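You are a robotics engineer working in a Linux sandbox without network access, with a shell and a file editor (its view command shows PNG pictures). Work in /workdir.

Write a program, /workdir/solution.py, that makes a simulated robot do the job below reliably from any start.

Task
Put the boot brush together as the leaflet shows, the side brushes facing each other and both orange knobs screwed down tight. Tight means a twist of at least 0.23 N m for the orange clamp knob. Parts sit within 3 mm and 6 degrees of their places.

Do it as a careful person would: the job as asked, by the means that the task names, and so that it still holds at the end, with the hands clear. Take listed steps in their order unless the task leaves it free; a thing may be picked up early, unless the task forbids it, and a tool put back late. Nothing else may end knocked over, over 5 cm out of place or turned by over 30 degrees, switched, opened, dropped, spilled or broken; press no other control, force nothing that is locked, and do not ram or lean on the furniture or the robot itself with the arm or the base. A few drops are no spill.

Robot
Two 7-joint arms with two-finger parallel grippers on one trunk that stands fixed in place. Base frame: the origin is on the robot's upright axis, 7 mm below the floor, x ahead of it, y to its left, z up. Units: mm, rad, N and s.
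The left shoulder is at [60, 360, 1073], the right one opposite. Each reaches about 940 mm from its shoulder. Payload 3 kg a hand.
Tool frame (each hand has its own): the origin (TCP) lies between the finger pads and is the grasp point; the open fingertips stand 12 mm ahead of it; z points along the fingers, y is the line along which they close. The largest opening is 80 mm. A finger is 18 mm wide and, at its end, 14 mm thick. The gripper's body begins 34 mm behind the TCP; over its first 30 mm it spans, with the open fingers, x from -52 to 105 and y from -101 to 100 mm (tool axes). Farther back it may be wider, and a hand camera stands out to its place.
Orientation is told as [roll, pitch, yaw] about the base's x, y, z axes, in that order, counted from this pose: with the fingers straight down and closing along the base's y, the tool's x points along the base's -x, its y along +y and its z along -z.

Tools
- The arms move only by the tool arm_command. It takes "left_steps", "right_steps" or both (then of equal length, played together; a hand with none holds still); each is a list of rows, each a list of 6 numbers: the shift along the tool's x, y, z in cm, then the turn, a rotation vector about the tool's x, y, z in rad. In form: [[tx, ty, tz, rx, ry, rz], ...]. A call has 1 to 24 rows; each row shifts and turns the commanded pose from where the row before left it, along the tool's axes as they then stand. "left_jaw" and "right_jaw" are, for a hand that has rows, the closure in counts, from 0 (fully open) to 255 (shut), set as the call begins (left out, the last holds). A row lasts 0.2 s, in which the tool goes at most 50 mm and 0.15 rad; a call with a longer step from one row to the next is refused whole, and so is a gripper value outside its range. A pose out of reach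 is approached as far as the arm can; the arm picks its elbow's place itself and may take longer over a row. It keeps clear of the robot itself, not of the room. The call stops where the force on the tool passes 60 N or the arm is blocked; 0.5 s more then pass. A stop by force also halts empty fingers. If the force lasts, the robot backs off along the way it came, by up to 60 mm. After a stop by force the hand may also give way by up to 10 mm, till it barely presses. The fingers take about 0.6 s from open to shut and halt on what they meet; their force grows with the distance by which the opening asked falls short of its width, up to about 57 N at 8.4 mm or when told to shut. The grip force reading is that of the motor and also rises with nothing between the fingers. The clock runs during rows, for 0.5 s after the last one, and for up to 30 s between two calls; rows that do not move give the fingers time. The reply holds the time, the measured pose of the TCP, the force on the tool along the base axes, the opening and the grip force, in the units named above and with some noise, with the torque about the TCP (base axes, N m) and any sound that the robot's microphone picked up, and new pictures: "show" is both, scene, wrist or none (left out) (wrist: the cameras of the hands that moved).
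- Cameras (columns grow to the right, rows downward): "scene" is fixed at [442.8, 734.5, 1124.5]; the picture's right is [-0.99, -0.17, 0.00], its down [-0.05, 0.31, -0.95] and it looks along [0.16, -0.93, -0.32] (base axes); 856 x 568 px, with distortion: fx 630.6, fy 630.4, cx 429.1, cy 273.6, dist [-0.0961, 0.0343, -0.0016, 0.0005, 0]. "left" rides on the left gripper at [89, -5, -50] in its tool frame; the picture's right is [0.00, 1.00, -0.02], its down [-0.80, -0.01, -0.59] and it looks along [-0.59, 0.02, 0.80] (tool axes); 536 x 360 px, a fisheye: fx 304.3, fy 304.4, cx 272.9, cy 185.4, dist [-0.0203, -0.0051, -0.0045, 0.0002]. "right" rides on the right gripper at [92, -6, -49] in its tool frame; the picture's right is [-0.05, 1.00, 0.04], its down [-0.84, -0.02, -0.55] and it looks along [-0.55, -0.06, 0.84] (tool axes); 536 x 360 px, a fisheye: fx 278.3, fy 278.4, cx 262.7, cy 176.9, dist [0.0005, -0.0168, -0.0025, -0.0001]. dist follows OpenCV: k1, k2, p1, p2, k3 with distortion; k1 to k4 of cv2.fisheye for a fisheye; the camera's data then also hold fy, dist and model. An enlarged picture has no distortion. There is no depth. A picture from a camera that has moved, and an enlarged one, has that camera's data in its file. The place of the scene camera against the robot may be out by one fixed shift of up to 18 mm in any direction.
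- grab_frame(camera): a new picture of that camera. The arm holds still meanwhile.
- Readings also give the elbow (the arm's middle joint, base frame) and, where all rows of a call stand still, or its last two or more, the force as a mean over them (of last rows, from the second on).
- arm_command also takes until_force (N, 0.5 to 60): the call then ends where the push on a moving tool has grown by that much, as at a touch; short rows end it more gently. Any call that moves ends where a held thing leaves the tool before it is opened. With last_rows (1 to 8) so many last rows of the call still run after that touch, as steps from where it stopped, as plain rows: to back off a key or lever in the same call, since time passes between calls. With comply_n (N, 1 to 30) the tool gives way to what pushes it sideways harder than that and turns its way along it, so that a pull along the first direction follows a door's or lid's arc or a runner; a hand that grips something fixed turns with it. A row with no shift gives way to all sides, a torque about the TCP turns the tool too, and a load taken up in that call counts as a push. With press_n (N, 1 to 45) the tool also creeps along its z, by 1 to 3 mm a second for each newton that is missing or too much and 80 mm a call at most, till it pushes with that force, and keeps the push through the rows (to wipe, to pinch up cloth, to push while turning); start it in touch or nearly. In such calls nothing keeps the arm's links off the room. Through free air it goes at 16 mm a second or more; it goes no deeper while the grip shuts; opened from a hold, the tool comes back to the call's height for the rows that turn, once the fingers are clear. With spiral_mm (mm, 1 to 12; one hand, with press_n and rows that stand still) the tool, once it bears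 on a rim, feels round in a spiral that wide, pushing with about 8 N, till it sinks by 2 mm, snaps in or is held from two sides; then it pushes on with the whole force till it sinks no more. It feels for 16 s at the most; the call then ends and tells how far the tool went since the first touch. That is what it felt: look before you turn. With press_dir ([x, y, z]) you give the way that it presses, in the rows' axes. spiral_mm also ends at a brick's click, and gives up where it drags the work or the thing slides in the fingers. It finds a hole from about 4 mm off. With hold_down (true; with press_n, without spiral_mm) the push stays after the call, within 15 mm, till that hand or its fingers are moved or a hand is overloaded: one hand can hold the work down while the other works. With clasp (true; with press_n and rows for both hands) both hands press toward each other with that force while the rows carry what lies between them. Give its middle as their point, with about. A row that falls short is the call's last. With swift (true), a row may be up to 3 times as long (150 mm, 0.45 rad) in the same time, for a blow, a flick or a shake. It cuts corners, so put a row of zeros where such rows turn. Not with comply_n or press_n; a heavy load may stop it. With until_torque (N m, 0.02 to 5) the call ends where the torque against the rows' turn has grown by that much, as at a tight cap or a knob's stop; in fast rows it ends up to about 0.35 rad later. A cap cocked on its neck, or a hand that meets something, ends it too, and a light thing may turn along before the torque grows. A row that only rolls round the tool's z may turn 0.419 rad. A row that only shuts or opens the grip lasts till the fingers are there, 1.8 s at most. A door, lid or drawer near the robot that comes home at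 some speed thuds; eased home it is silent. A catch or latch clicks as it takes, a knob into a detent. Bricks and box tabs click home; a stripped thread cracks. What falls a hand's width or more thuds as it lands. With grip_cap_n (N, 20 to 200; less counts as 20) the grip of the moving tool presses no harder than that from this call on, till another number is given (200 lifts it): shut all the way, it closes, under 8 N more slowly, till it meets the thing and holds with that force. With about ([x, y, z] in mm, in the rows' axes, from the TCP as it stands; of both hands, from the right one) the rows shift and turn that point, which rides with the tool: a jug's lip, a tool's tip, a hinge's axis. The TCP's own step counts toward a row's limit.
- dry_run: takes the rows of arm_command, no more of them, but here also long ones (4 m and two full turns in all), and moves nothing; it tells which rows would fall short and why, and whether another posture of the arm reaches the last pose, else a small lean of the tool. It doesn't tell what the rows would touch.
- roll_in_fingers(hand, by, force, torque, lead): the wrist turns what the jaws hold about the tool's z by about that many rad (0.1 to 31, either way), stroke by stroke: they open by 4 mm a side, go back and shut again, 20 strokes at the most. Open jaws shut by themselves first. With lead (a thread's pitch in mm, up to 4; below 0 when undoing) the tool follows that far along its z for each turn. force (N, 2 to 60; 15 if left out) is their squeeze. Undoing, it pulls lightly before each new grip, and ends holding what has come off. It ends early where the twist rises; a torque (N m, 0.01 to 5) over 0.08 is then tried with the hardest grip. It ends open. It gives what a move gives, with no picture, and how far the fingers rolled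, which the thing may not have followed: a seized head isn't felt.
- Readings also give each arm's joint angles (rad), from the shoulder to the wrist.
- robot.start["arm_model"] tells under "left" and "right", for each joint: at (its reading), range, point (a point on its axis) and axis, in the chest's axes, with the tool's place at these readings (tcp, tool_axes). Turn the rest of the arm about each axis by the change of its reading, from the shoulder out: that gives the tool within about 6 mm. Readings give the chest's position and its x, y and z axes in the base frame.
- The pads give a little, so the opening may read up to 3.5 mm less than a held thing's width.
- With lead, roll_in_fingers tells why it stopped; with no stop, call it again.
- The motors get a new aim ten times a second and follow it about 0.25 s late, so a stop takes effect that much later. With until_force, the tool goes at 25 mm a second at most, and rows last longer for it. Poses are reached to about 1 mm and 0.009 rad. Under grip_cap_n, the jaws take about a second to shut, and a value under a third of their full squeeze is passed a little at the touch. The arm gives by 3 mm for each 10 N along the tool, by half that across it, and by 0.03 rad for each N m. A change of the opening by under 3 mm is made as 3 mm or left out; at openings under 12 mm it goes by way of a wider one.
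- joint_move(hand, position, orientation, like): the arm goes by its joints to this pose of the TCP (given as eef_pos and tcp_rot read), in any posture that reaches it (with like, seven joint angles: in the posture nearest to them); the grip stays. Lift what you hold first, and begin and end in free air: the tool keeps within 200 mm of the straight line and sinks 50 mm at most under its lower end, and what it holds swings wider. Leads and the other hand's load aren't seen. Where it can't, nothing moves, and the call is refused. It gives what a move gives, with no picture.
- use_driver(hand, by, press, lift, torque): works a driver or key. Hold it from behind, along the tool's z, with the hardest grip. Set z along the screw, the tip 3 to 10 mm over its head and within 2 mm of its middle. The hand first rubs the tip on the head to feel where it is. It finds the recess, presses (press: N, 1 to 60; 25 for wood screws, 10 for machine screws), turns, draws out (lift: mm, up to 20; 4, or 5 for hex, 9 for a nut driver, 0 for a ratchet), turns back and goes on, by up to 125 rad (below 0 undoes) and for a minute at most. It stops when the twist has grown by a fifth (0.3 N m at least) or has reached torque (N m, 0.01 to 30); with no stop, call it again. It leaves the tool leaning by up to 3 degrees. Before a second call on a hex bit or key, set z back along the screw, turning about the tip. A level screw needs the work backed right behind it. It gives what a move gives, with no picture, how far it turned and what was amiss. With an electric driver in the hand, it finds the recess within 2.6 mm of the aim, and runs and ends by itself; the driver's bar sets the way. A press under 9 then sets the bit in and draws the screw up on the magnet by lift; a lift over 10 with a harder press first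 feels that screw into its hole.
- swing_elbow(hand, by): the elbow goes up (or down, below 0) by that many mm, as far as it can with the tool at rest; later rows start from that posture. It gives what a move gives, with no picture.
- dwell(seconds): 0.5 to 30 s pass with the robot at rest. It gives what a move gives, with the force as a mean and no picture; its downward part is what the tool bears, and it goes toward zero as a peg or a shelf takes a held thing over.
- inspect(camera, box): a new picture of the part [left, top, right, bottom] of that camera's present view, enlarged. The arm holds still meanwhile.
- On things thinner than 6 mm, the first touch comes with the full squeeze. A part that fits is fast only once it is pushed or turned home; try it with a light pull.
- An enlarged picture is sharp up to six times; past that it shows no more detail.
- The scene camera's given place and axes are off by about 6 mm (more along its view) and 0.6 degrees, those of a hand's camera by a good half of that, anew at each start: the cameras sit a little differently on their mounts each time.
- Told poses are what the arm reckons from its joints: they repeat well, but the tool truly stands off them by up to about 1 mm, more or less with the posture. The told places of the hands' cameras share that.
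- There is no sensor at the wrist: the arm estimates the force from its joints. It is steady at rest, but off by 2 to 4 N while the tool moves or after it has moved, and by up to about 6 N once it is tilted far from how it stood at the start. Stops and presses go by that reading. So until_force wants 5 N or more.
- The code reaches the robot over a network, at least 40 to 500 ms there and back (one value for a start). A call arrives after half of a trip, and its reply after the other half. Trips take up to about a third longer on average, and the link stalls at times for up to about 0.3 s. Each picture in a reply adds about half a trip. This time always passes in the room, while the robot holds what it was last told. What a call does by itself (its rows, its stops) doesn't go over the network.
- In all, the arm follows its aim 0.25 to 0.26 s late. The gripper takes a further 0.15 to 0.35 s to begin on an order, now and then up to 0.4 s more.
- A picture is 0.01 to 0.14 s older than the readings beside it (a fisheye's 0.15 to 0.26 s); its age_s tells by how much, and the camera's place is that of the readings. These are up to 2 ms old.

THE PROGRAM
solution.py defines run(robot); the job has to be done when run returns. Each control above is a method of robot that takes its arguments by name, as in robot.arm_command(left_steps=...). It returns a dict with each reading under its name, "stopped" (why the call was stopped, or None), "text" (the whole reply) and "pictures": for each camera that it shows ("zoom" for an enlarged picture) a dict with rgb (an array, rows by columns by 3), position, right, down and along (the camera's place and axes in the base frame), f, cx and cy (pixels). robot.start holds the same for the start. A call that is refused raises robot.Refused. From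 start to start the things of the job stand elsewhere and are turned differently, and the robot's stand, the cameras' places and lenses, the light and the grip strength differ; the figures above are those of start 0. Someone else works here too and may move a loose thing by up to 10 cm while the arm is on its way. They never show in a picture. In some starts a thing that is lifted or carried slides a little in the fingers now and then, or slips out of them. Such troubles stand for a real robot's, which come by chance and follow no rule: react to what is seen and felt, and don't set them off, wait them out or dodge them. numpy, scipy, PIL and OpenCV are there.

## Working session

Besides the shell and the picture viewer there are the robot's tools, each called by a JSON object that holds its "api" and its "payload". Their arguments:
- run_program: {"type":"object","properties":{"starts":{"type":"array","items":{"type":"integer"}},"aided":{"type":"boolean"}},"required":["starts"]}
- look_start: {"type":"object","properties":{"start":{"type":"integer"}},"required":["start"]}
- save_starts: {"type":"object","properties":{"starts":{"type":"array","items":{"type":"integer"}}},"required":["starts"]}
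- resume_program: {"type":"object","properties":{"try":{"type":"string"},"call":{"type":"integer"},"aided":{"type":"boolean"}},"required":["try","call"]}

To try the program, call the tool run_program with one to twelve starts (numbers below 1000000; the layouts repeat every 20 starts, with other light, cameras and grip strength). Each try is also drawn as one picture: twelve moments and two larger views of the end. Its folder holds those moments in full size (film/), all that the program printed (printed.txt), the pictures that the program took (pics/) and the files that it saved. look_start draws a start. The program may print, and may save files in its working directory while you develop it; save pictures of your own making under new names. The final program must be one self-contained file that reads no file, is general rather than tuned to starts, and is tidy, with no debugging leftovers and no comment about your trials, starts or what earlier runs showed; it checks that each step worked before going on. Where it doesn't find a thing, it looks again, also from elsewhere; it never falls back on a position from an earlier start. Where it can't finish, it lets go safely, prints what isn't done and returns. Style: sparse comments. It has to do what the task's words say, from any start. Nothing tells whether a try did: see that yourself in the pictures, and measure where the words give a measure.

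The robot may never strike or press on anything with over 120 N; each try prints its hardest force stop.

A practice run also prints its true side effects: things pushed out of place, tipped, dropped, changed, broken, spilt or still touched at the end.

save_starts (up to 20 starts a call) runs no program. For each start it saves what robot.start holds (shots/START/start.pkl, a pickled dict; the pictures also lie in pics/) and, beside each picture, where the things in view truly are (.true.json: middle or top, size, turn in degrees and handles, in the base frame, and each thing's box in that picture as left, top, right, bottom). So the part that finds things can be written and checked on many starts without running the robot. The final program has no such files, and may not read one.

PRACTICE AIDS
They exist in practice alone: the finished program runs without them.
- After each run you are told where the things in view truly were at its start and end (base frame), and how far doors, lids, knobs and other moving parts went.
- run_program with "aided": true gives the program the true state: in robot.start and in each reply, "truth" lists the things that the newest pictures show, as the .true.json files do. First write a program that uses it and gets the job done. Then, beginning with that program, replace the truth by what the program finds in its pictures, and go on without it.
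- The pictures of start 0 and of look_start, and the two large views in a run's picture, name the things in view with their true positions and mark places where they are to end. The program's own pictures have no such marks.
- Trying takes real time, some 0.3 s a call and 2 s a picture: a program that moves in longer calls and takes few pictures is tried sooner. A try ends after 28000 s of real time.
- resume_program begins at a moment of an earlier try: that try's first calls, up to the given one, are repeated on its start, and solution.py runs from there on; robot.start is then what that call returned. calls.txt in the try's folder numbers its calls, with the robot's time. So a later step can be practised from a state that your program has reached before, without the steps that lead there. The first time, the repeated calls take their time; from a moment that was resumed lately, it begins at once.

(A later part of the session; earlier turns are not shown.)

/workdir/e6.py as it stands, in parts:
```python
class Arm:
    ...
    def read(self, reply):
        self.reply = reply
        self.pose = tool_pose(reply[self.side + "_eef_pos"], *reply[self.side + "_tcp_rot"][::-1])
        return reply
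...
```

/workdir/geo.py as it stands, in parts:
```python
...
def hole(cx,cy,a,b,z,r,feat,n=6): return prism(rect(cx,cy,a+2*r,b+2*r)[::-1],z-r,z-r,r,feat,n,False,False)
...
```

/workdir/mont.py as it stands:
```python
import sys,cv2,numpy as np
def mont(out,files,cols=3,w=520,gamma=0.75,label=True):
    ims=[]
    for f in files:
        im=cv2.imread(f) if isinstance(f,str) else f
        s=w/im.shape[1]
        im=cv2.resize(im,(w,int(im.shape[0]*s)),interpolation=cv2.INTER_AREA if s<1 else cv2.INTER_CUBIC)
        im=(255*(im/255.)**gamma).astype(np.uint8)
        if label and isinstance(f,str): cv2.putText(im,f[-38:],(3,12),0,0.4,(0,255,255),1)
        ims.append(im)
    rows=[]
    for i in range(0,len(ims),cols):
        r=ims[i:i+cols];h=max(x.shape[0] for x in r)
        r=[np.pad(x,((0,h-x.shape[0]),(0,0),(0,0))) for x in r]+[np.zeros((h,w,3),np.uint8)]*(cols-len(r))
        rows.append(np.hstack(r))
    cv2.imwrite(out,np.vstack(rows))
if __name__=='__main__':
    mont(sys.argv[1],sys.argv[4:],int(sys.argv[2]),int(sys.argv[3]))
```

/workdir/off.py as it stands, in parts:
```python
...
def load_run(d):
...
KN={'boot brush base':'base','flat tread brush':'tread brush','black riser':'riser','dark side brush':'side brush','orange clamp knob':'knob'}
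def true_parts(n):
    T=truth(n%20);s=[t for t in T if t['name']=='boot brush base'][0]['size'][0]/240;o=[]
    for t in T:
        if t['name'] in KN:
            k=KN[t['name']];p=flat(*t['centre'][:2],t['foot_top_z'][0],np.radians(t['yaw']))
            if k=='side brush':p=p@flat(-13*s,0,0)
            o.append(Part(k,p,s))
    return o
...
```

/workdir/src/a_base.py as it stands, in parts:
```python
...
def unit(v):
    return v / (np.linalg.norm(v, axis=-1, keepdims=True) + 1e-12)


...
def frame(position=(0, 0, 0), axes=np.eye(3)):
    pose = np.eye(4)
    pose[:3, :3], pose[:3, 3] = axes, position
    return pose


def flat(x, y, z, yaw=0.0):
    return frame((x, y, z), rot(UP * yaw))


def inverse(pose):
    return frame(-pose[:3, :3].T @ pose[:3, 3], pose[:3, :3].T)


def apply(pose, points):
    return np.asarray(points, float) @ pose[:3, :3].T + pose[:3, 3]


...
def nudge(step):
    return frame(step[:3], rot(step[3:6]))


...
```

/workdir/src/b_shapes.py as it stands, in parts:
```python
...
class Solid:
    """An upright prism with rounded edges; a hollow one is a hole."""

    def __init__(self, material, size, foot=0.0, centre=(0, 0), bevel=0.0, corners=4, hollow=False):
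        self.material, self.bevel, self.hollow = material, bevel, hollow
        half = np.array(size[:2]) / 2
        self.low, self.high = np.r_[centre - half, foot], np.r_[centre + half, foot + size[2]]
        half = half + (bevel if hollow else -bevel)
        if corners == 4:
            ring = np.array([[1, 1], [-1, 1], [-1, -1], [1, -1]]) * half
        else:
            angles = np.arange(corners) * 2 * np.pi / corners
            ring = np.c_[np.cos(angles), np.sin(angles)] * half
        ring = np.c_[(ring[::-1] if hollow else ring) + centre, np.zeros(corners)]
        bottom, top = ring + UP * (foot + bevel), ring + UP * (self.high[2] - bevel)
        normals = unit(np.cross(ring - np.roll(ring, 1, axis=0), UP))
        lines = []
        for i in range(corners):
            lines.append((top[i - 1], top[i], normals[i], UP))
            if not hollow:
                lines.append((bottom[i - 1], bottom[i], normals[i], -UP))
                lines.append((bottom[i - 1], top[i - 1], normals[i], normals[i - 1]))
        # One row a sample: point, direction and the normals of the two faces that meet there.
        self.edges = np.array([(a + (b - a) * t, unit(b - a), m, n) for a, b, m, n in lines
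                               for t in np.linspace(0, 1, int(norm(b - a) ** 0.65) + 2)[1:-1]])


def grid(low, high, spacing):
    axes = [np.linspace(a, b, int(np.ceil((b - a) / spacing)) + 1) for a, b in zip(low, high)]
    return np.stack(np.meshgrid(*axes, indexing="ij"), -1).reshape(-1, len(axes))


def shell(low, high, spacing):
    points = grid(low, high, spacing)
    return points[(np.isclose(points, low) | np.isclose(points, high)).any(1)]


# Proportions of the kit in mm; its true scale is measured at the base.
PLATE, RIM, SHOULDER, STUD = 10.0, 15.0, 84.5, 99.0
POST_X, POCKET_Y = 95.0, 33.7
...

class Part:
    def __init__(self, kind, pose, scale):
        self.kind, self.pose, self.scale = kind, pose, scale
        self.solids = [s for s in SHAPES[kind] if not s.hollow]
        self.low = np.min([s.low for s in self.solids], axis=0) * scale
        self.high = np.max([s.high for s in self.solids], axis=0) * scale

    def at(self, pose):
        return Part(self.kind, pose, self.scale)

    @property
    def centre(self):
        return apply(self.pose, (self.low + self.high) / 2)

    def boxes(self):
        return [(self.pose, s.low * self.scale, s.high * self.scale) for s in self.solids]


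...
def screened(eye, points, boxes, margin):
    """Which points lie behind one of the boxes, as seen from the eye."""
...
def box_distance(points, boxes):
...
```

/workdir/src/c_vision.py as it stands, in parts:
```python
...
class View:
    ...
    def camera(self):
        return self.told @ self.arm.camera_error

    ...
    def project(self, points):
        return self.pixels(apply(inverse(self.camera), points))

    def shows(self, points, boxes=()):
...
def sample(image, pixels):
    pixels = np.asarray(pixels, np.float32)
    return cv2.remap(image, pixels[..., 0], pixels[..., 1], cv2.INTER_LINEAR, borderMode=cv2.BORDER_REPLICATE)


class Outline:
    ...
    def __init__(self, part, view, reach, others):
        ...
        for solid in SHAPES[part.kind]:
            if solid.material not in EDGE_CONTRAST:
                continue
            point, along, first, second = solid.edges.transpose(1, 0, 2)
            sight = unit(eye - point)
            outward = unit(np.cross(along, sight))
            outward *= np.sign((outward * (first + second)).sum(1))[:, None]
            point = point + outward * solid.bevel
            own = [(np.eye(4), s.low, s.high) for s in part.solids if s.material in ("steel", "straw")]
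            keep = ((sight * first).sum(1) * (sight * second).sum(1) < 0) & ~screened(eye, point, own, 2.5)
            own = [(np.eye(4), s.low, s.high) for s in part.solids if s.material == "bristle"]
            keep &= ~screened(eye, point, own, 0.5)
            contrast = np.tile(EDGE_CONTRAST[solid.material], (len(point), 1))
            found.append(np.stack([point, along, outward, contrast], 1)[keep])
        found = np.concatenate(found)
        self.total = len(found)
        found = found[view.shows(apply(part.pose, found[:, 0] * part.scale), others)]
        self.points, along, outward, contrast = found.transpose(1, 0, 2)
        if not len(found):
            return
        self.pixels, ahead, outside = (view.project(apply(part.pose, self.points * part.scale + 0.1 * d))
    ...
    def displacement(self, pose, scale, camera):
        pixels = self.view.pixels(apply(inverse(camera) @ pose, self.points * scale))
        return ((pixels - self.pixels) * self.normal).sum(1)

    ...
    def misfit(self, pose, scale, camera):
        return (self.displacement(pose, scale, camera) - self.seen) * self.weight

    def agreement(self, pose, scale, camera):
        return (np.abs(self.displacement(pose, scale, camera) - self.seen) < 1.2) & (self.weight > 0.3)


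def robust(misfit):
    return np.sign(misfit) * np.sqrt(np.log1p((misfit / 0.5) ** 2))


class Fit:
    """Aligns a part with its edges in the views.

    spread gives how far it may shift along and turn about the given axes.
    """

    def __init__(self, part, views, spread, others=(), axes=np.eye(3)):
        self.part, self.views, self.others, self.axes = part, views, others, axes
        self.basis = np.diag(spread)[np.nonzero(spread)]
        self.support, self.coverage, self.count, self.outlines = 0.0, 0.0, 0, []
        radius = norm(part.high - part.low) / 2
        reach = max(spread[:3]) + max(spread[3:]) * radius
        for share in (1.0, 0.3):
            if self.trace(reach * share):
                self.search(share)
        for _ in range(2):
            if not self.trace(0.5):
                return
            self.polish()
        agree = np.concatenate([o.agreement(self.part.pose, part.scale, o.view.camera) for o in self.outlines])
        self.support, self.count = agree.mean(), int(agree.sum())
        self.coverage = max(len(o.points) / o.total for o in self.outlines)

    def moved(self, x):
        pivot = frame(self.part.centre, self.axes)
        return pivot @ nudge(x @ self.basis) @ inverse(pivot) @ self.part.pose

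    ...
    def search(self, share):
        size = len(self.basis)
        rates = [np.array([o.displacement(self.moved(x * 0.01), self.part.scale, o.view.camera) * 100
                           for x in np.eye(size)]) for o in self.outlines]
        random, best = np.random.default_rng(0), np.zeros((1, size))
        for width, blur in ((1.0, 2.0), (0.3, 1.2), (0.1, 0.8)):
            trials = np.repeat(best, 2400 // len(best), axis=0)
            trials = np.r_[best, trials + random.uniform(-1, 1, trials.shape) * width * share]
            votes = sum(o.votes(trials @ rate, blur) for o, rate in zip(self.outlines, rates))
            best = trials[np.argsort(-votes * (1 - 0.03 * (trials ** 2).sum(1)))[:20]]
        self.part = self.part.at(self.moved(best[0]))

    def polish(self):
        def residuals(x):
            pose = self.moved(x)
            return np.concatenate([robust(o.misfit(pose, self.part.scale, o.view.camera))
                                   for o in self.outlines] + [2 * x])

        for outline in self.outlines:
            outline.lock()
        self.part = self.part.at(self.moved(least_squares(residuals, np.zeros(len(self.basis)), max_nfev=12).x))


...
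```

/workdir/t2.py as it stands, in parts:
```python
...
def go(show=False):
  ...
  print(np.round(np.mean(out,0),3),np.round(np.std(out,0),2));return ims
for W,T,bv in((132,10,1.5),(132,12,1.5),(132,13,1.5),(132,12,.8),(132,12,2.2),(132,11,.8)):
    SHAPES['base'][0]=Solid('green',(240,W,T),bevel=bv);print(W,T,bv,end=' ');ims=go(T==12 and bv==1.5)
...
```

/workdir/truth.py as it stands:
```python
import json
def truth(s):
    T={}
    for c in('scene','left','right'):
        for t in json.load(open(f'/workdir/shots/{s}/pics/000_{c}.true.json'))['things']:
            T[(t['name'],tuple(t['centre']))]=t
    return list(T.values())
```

View /workdir/tmp/a.png

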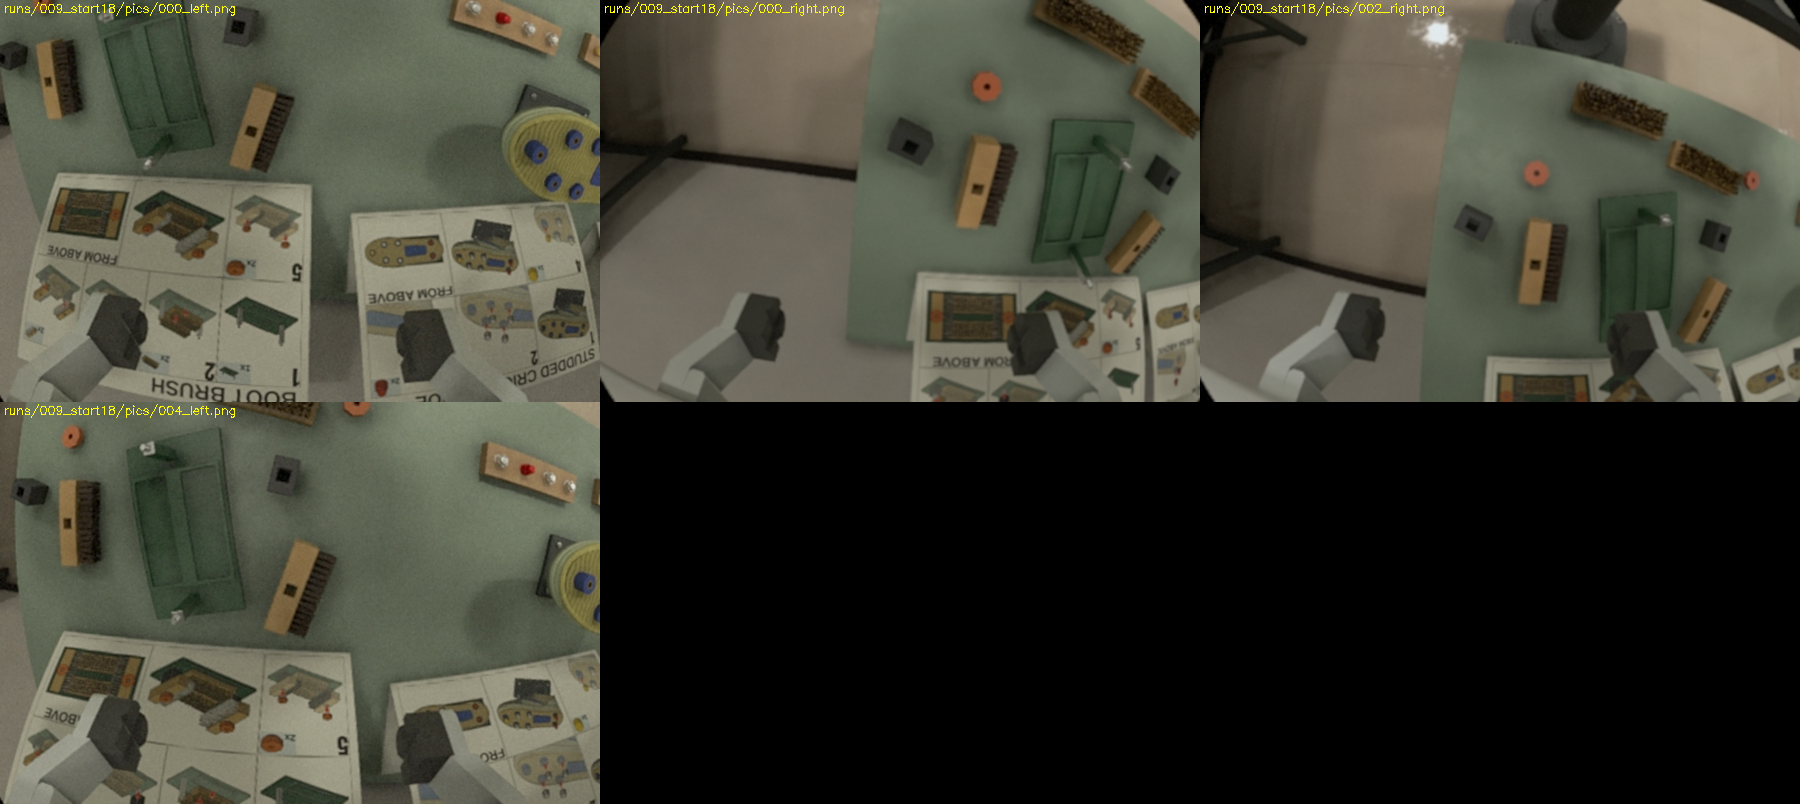

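View /workdir/start0/pics/000_scene.png

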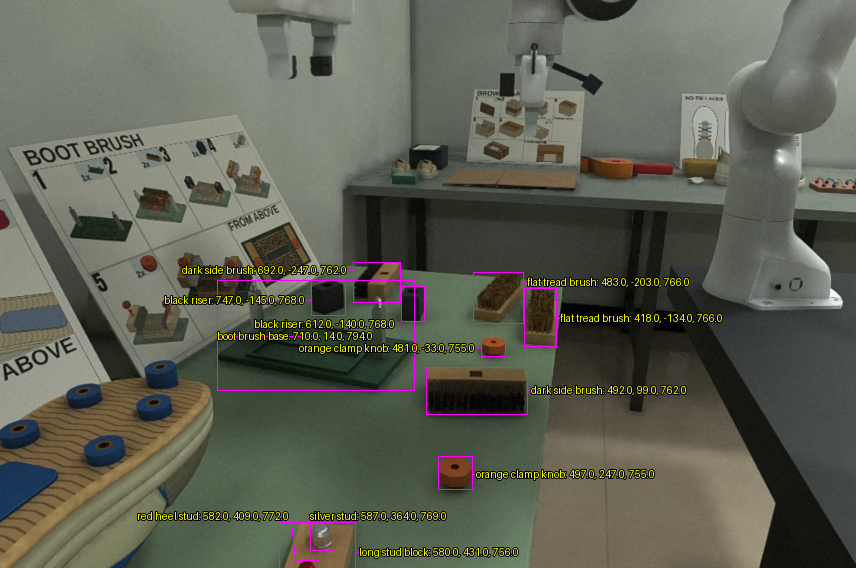

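```bash
cd /workdir && cat > t3.py <<'E'
from off import *
D=[load_run(d) for d in sorted(glob.glob('runs/009_*')+glob.glob('runs/008_*'))]
S={}
def tints(v,z):
    P=grid((420,-260,z),(740,260,z),10);P=P[v.shows(P)]
    if len(P)<50:return None
    L=np.log(cv2.GaussianBlur(v.rgb,(0,0),1.3)+6)
    F=np.dstack([L[...,0]-L[...,1],L[...,2]-L[...,1],L[...,1]])
    f=sample(F,v.project(P)[None])[0]
    c=np.median(f,0)
    for i in range(5):
        w=np.exp(-(((f-c)/[.05,.05,.25])**2).sum(1)/2);c=w@f/w.sum()
    return F-c.astype(np.float32),c
for n,arms,V in D:
    T=true_parts(n);z=T[0].pose[2,3];allb=[b for p in T for b in p.boxes()]
    for v in V[:6]:
        r=tints(v,z)
        if r is None:continue
        F,c=r;S.setdefault('ref',[]).append(c[None])
        for p in T:
            for s in p.solids:
                if s.material in('steel','collar'):continue
                lo,hi=s.low+3,s.high-3;lo[2]=hi[2]=s.high[2]+.5
                G=grid(lo,hi,4)
                if p.kind=='tread brush' and s.material=='wood':
                    G=np.r_[grid((-60,22.5,5),(60,22.5,13),8),grid((-60,-22.5,5),(60,-22.5,13),8)]
                if p.kind in('riser','side brush'):G=G[np.abs(G[:,:2]).max(1)>10]
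                if p.kind=='knob':G=G[(np.hypot(*G[:,:2].T)>7)&(np.hypot(*G[:,:2].T)<12)]
                G=apply(p.pose,G*p.scale);G=G[v.shows(G,allb)] if 0 else G[v.shows(G)&~screened(v.camera[:3,3],G,allb,0)]
                if len(G)>5:S.setdefault(p.kind+s.material,[]).append(np.median(sample(F,v.project(G)[None])[0],0)[None])
        G=grid((420,-260,z),(720,200,z),10);G=G[v.shows(G)&~screened(v.camera[:3,3],G,allb,6)]
        S.setdefault('table',[]).append(sample(F,v.project(G)[None])[0])
        l=[t for t in truth(n) if t['name']=='boot brush leaflet'][0]
        P=flat(*l['centre'][:2],z,np.radians(l['yaw']));w,d,h=l['size']
        G=apply(P,[[a*w*.45,-d/2+b*d,b*h] for a in np.linspace(-1,1,30) for b in np.linspace(.03,.4,10)]);G=G[v.shows(G)]
        if len(G)>30:
            f=sample(F,v.project(G)[None])[0];f=f[f[:,2]>np.median(f[:,2])];S.setdefault('paper',[]).append(np.median(f,0)[None])
for k,a in S.items():
    a=np.concatenate(a);print(k.ljust(18),len(a),*[np.round(np.percentile(a[:,i],[1,10,50,90,99]),2) for i in range(3)])
for n in range(20):
    T=true_parts(n);o=[]
    for t in truth(n):
        if t['name'] not in KN and t['size'][2]>45 and t['centre'][2]<1000:
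            s=np.array(t['size'])/2;P=flat(*t['centre'][:2],0,np.radians(t['yaw']))
            d=min(box_distance(p.centre[None]*[1,1,0],[(P,-s,s)])[0] for p in T[1:])
            if d<170:o.append((t['name'][-14:],round(d),t['yaw']))
    print(n,o)
E
python3 t3.py
```

```text
Traceback (most recent call last):
  File "/workdir/t3.py", line 33, in <module>
    l=[t for t in truth(n) if t['name']=='boot brush leaflet'][0]
      ~~~~~~~~~~~~~~~~~~~~~~~~~~~~~~~~~~~~~~~~~~~~~~~~~~~~~~~~^^^
IndexError: list index out of range
```

```bash
cd /workdir && python3 - <<'E'
s=open('t3.py').read()
s=s.replace("l=[t for t in truth(n) if t['name']=='boot brush leaflet'][0]","l=[t for t in truth(n) if t['name']=='boot brush leaflet']\n        if not l:continue\n        l=l[0]")
open('t3.py','w').write(s)
E
python3 t3.py
```

```text
ref                96 [-0.22 -0.17 -0.1  -0.04  0.12] [-0.4  -0.39 -0.25 -0.19 -0.14] [4.3  4.41 4.56 4.73 4.86]
basegreen          96 [-0.26 -0.22 -0.16 -0.11 -0.07] [-0.11 -0.09 -0.05  0.    0.05] [-0.75 -0.71 -0.6  -0.38 -0.32]
baserim            96 [-0.28 -0.24 -0.18 -0.13 -0.07] [-0.16 -0.1  -0.06  0.    0.05] [-0.8  -0.73 -0.6  -0.38 -0.26]
riserblack         154 [0.02 0.04 0.08 0.12 0.14] [0.02 0.06 0.13 0.19 0.25] [-1.22 -1.03 -0.78 -0.48 -0.17]
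tread brushstraw   178 [0.16 0.25 0.35 0.42 0.45] [-0.68 -0.51 -0.36 -0.18 -0.11] [-1.64 -1.35 -1.07 -0.87 -0.63]
side brushwood     179 [0.24 0.26 0.33 0.41 0.44] [-0.38 -0.31 -0.22 -0.13 -0.04] [-0.33 -0.18  0.01  0.2   0.33]
side brushbristle  176 [0.07 0.14 0.24 0.38 0.46] [-0.28 -0.13  0.    0.08  0.16] [-1.58 -1.34 -1.07 -0.6  -0.31]
table              70492 [-0.02 -0.01  0.    0.02  0.27] [-0.12 -0.02 -0.    0.02  0.05] [-0.59 -0.2   0.03  0.19  0.32]
tread brushwood    178 [0.01 0.05 0.19 0.32 0.43] [-0.35 -0.28 -0.12 -0.03  0.02] [-1.11 -0.77 -0.48 -0.19  0.  ]
knoborange         133 [0.38 0.53 0.66 0.78 0.86] [-0.94 -0.48 -0.27 -0.07  0.03] [-0.63 -0.51 -0.27 -0.08  0.01]
paper              30 [0.08 0.08 0.12 0.15 0.16] [0.03 0.04 0.14 0.19 0.21] [0.06 0.09 0.29 0.37 0.4 ]
0 []
1 [(' brush leaflet', 124, -86.0), ('stud leaflet', 124, -87.0)]
2 [(' brush leaflet', 103, -84.0)]
3 []
4 []
5 [(' brush leaflet', 63, -86.0)]
6 []
7 [(' brush leaflet', 153, -81.0)]
8 []
9 []
10 []
11 [(' brush leaflet', 115, -91.0)]
12 []
13 []
14 []
15 []
16 []
17 []
18 [(' brush leaflet', 89, -91.0)]
19 [(' brush leaflet', 116, -89.0)]
```

```bash
cd /workdir && cat > t4.py <<'E'
from off import *
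import sys
MATERIALS = {"table": ((0, 0, 0), (0.025, 0.3, 0.035)), "green": ((-0.16, -0.58, -0.05), (0.07, 0.22, 0.07)),
             "black": ((0.08, -0.9, 0.13), (0.045, 0.4, 0.07)), "straw": ((0.35, -1.1, -0.36), (0.1, 0.35, 0.17)),
             "wood": ((0.33, -0.1, -0.22), (0.07, 0.3, 0.1)), "bristle": ((0.24, -1.1, 0), (0.1, 0.35, 0.11)),
             "orange": ((0.66, -0.3, -0.27), (0.13, 0.25, 0.2)), "paper": ((0.12, 0.27, 0.13), (0.04, 0.2, 0.07))}
COL=np.array([[120,160,120],[0,110,0],[30,30,30],[0,140,160],[130,200,240],[110,30,110],[0,100,255],[255,255,255],[255,100,0]],np.float32)
def classify(v,z):
    P=grid((400,-300,z),(760,300,z),15);P=P[v.shows(P)]
    L=np.log(cv2.GaussianBlur(v.rgb,(0,0),1.3)+6);F=L-L[...,1:2]*np.float32([1,0,1])
    f=sample(F,v.project(P)[None])[0]
    K=np.exp(-(((f[:,None]-f)/MATERIALS['table'][1])**2).sum(2)/2);w=K[K.sum(1).argmax()];c=w@f/w.sum()
    lk=[np.exp(-(((F-c-m)/s)**2).sum(2)/2)/np.prod(s) for m,s in MATERIALS.values()]
    lk=np.dstack(lk+[np.full(F.shape[:2],1.0)]);v.materials=lk/lk.sum(2,keepdims=True)
def plan(V,h):
    P=grid((300,-560,h),(1000,560,h),4);T=np.zeros((len(P),9))
    for v in V:
        s=v.shows(P);u=np.rint(v.project(P[s])).astype(int);T[s]+=v.materials[u[:,1],u[:,0]]
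    return (T/np.maximum(T.sum(1,keepdims=True),1)).reshape(176,281,9)
ims=[]
for d in sorted(glob.glob('runs/009_*'))+['runs/008_start0','runs/008_start5']:
    n,arms,V=load_run(d);V=V[:6];z=true_parts(n)[0].pose[2,3]
    t=time.time()
    for v in V:classify(v,z)
    t1=time.time();M=plan(V,z+25);print(n,round(t1-t,2),round(time.time()-t1,2),end='; ')
    im=(M@COL).astype(np.uint8);cv2.putText(im,str(n),(2,12),0,.45,(0,0,255));ims.append(im)
    if n in(5,9):ims.append((V[2].materials@COL).astype(np.uint8))
mont('tmp/a.png',ims,4,480,1)
E
python3 t4.py
```

```text
1 0.53 0.15; 10 0.52 0.17; 12 0.5 0.18; 15 0.51 0.17; 17 0.48 0.17; 18 0.46 0.17; 2 0.5 0.17; 4 0.5 0.18; 6 0.5 0.17; 7 0.47 0.17; 8 0.51 0.18; 9 0.48 0.18; 0 0.48 0.16; 5 0.53 0.17; 
```

View /workdir/tmp/a.png

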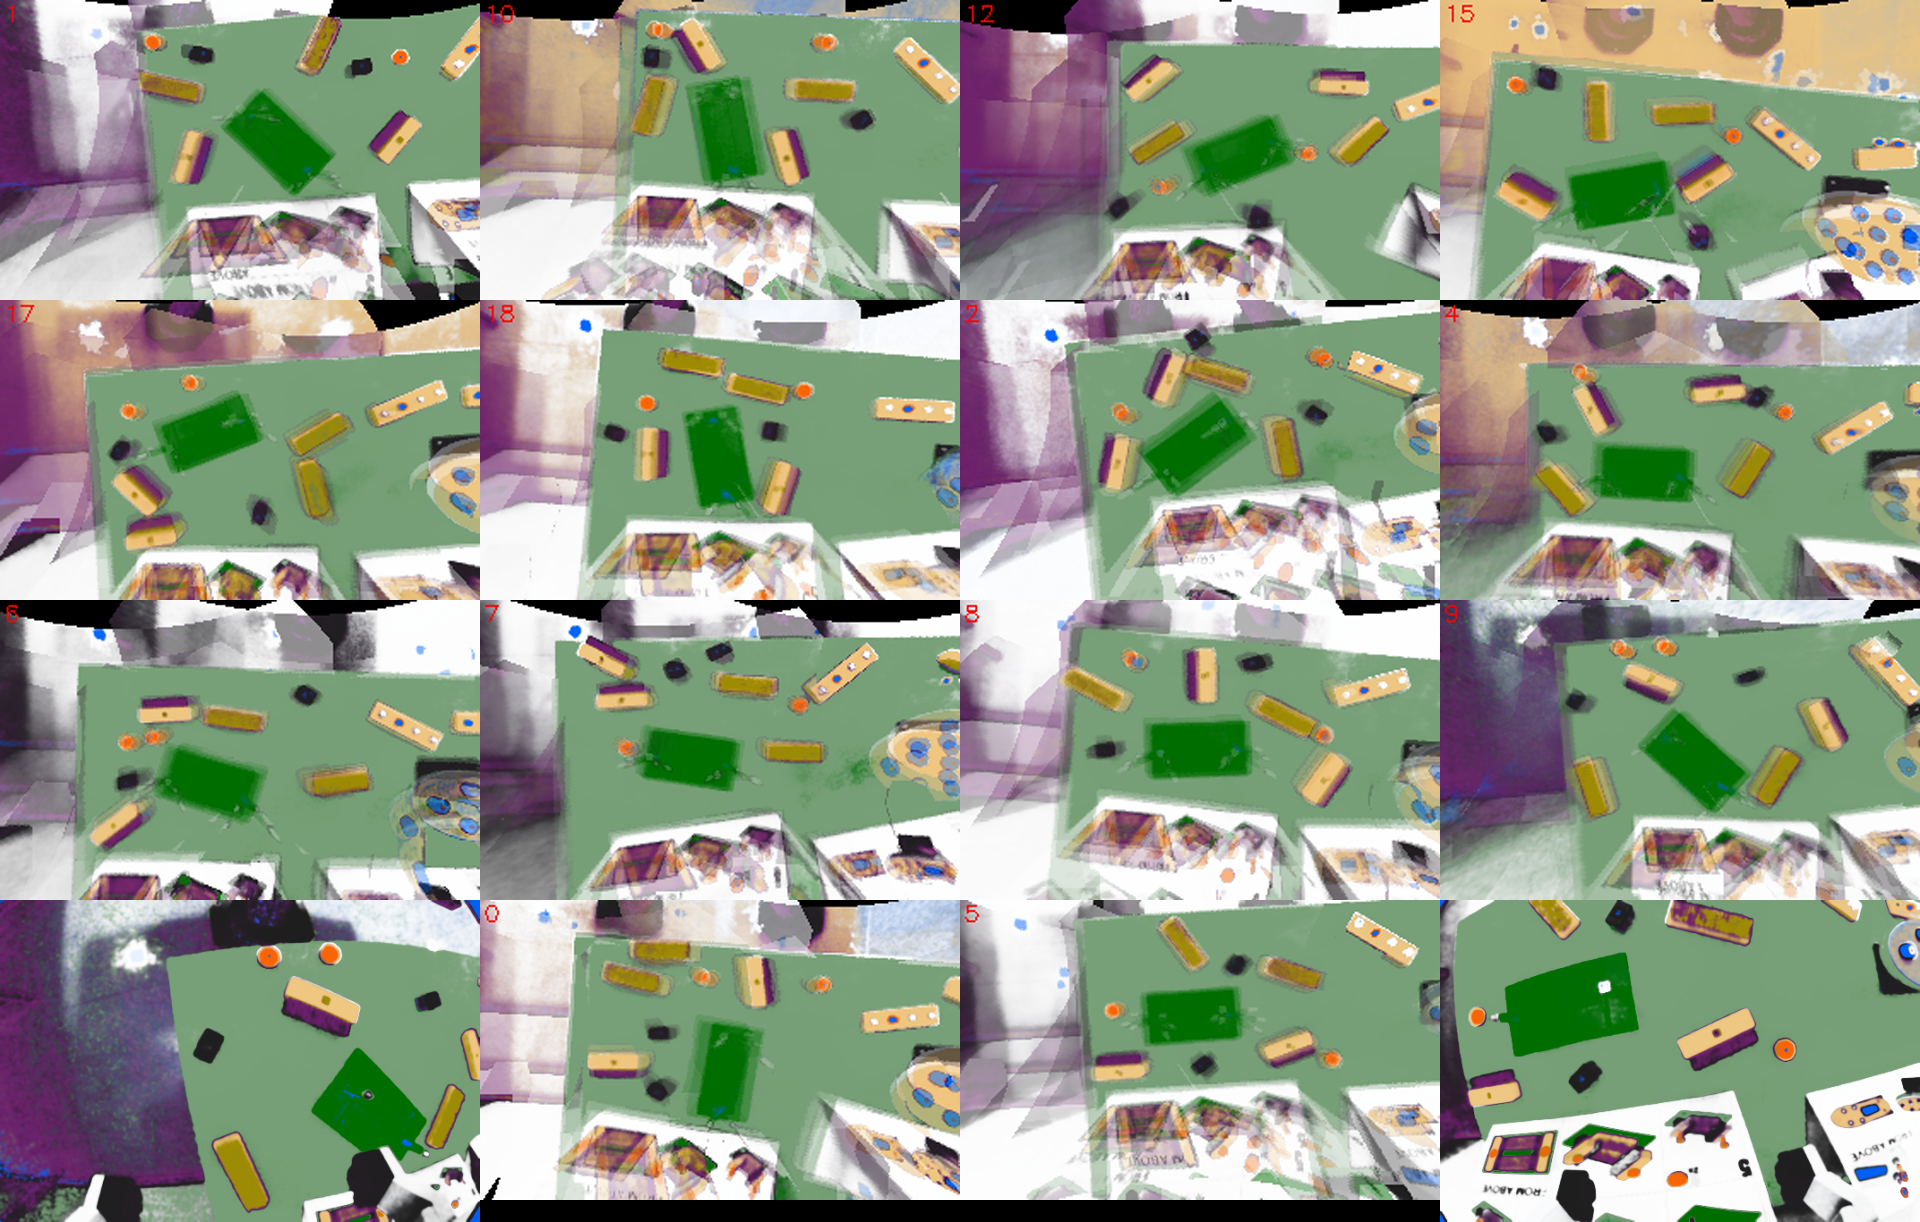

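```bash
cd /workdir && python3 - <<'E'
s=open('src/b_shapes.py').read()
s=s.replace('''    """An upright prism with rounded edges; a hollow one is a hole."""

    def __init__(self, material, size, foot=0.0, centre=(0, 0), bevel=0.0, corners=4, hollow=False):
        self.material, self.bevel, self.hollow = material, bevel, hollow
''','''    """An upright prism with rounded edges, or a hole of that shape."""

    def __init__(self, material, size, foot=0.0, centre=(0, 0), bevel=0.0, corners=4, fuzz=0.5):
        self.material, self.bevel, self.fuzz = material, bevel, fuzz
        self.hollow = hollow = material == "hole"
''')
s=s.replace('''        normals = unit(np.cross''','''        self.corners = np.r_[bottom, top]
        normals = unit(np.cross''')
a=s.index('PLATE, RIM,');b=s.index('class Part')
s=s[:a]+'''PLATE, RIM, SHOULDER, STUD = 12.0, 16.0, 84.5, 99.0
POST_X, POCKET_Y = 95.0, 33.7
SHAPES = {
    "base": [Solid("green", (240, 132, PLATE), bevel=1.5),
             Solid("rim", (152, 123, RIM - PLATE), PLATE),
             Solid("post", (13, 13, STUD - PLATE), PLATE, (POST_X, 0), fuzz=2.5),
             Solid("post", (13, 13, STUD - PLATE), PLATE, (-POST_X, 0), fuzz=2.5)],
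    "tread brush": [Solid("wood", (140, 44, 18), bevel=1.5), Solid("straw", (132, 38, 22), 18, fuzz=2.5)],
    "riser": [Solid("black", (30, 44, 43), bevel=1)],
    "side brush": [Solid("wood", (30, 120, 32), bevel=1.5), Solid("bristle", (26, 114, 28), 2, (28, 0)),
                   Solid("hole", (14.8, 14.8, 32), bevel=1)],
    "knob": [Solid("orange", (34, 34, 12), 5, corners=8), Solid("collar", (23, 23, 5), corners=12),
             Solid("hole", (8.8, 8.8, 17), corners=12)],
}


'''+s[b:]
s=s.replace('''    def boxes(self):
        return [(self.pose, s.low * self.scale, s.high * self.scale) for s in self.solids]
''','''    def boxes(self, margin=0.0):
        return [(self.pose, s.low * self.scale - margin, s.high * self.scale + margin) for s in self.solids]

    def surface(self):
        return np.concatenate([apply(pose, shell(low, high, 8)) for pose, low, high in self.boxes()])

    def corners(self):
        return [apply(self.pose, s.corners * self.scale) for s in self.solids]

    def resting(self, x, y, z):
        """The part with its middle over x, y and its lowest point at z."""
        foot = min(c[:, 2].min() - s.bevel * self.scale for c, s in zip(self.corners(), self.solids))
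        return self.at(frame(np.array([x, y, z]) - [*self.centre[:2], foot]) @ self.pose)
''')
open('src/b_shapes.py','w').write(s)
s=open('src/c_vision.py').read()
a=s.index('            own = [(np.eye(4), s.low');b=s.index('            contrast = np.tile')
s=s[:a]+'''            own = [(np.eye(4), s.low - s.fuzz, s.high + s.fuzz) for s in part.solids[1:]]
            keep = ((sight * first).sum(1) * (sight * second).sum(1) < 0) & ~screened(eye, point, own, 0)
'''+s[b:]
s=s.replace('''    spread gives how far it may shift along and turn about the given axes.''','''    spread gives how far it may shift along and turn about the given axes, and grow.''')
s=s.replace('''        self.basis = np.diag(spread)[np.nonzero(spread)]''','''        self.basis = np.diag([*spread, 0][:7])[np.nonzero(spread)]''')
s=s.replace('''        agree = np.concatenate([o.agreement(self.part.pose, part.scale, o.view.camera) for o in self.outlines])''','''        agree = np.concatenate([o.agreement(self.part.pose, self.part.scale, o.view.camera) for o in self.outlines])''')
s=s.replace('''        pivot = frame(self.part.centre, self.axes)
        return pivot @ nudge(x @ self.basis) @ inverse(pivot) @ self.part.pose''','''        pivot, step = frame(self.part.centre, self.axes), x @ self.basis
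        return pivot @ nudge(step) @ inverse(pivot) @ self.part.pose, self.part.scale + step[6]''')
s=s.replace('''o.displacement(self.moved(x * 0.01), self.part.scale, o.view.camera) * 100
                           for x in np.eye(size)]) for o in self.outlines]''','''o.displacement(*self.moved(x * 0.01), o.view.camera) * 100 for x in np.eye(size)])
                 for o in self.outlines]''')
s=s.replace('''self.part = self.part.at(self.moved(best[0]))''','''self.part = Part(self.part.kind, *self.moved(best[0]))''')
s=s.replace('''            pose = self.moved(x)
            return np.concatenate([robust(o.misfit(pose, self.part.scale, o.view.camera))
                                   for o in self.outlines] + [2 * x])''','''            pose, scale = self.moved(x)
            return np.concatenate([robust(o.misfit(pose, scale, o.view.camera)) for o in self.outlines] + [2 * x])''')
s=s.replace('''        self.part = self.part.at(self.moved(least_squares(residuals, np.zeros(len(self.basis)), max_nfev=12).x))''','''        best = least_squares(residuals, np.zeros(len(self.basis)), max_nfev=12).x
        self.part = Part(self.part.kind, *self.moved(best))''')
open('src/c_vision.py','w').write(s)
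s=open('t2.py').read()
a=s.index('for W,T,bv in')
s=s[:a]+'''for W,T,bv in((132,10,1.5),(132,12,1.5),(132,12,2.2),(132,12,3),(131.5,12,2.2),(132.5,12,2.2),(132,14,3)):
    SHAPES['base'][0]=Solid('green',(240,W,T),bevel=bv);print(W,T,bv,end=' ');ims=go()
'''
open('t2.py','w').write(s)
E
time python3 t2.py
```

```text
132 10 1.5 [ 1.774 -0.009  0.176  0.365  0.394] [0.8  0.47 0.04 0.1  0.14]
132 12 1.5 [ 0.427 -0.716  0.209  0.44   0.478] [1.04 0.59 0.04 0.11 0.16]
132 12 2.2 [ 0.505 -0.286  0.197  0.407  0.442] [0.9  0.5  0.04 0.11 0.15]
132 12 3 [0.57  0.201 0.182 0.374 0.416] [0.8  0.43 0.04 0.1  0.16]
131.5 12 2.2 [ 0.498 -0.028  0.212  0.41   0.451] [0.8  0.47 0.04 0.1  0.15]
132.5 12 2.2 [ 0.504 -0.589  0.212  0.46   0.52 ] [1.07 0.58 0.04 0.11 0.14]
132 14 3 [-0.861 -0.466  0.222  0.474  0.51 ] [1.19 0.54 0.04 0.11 0.2 ]
real	1m26.405s
user	2m15.838s
sys	0m9.239s
```

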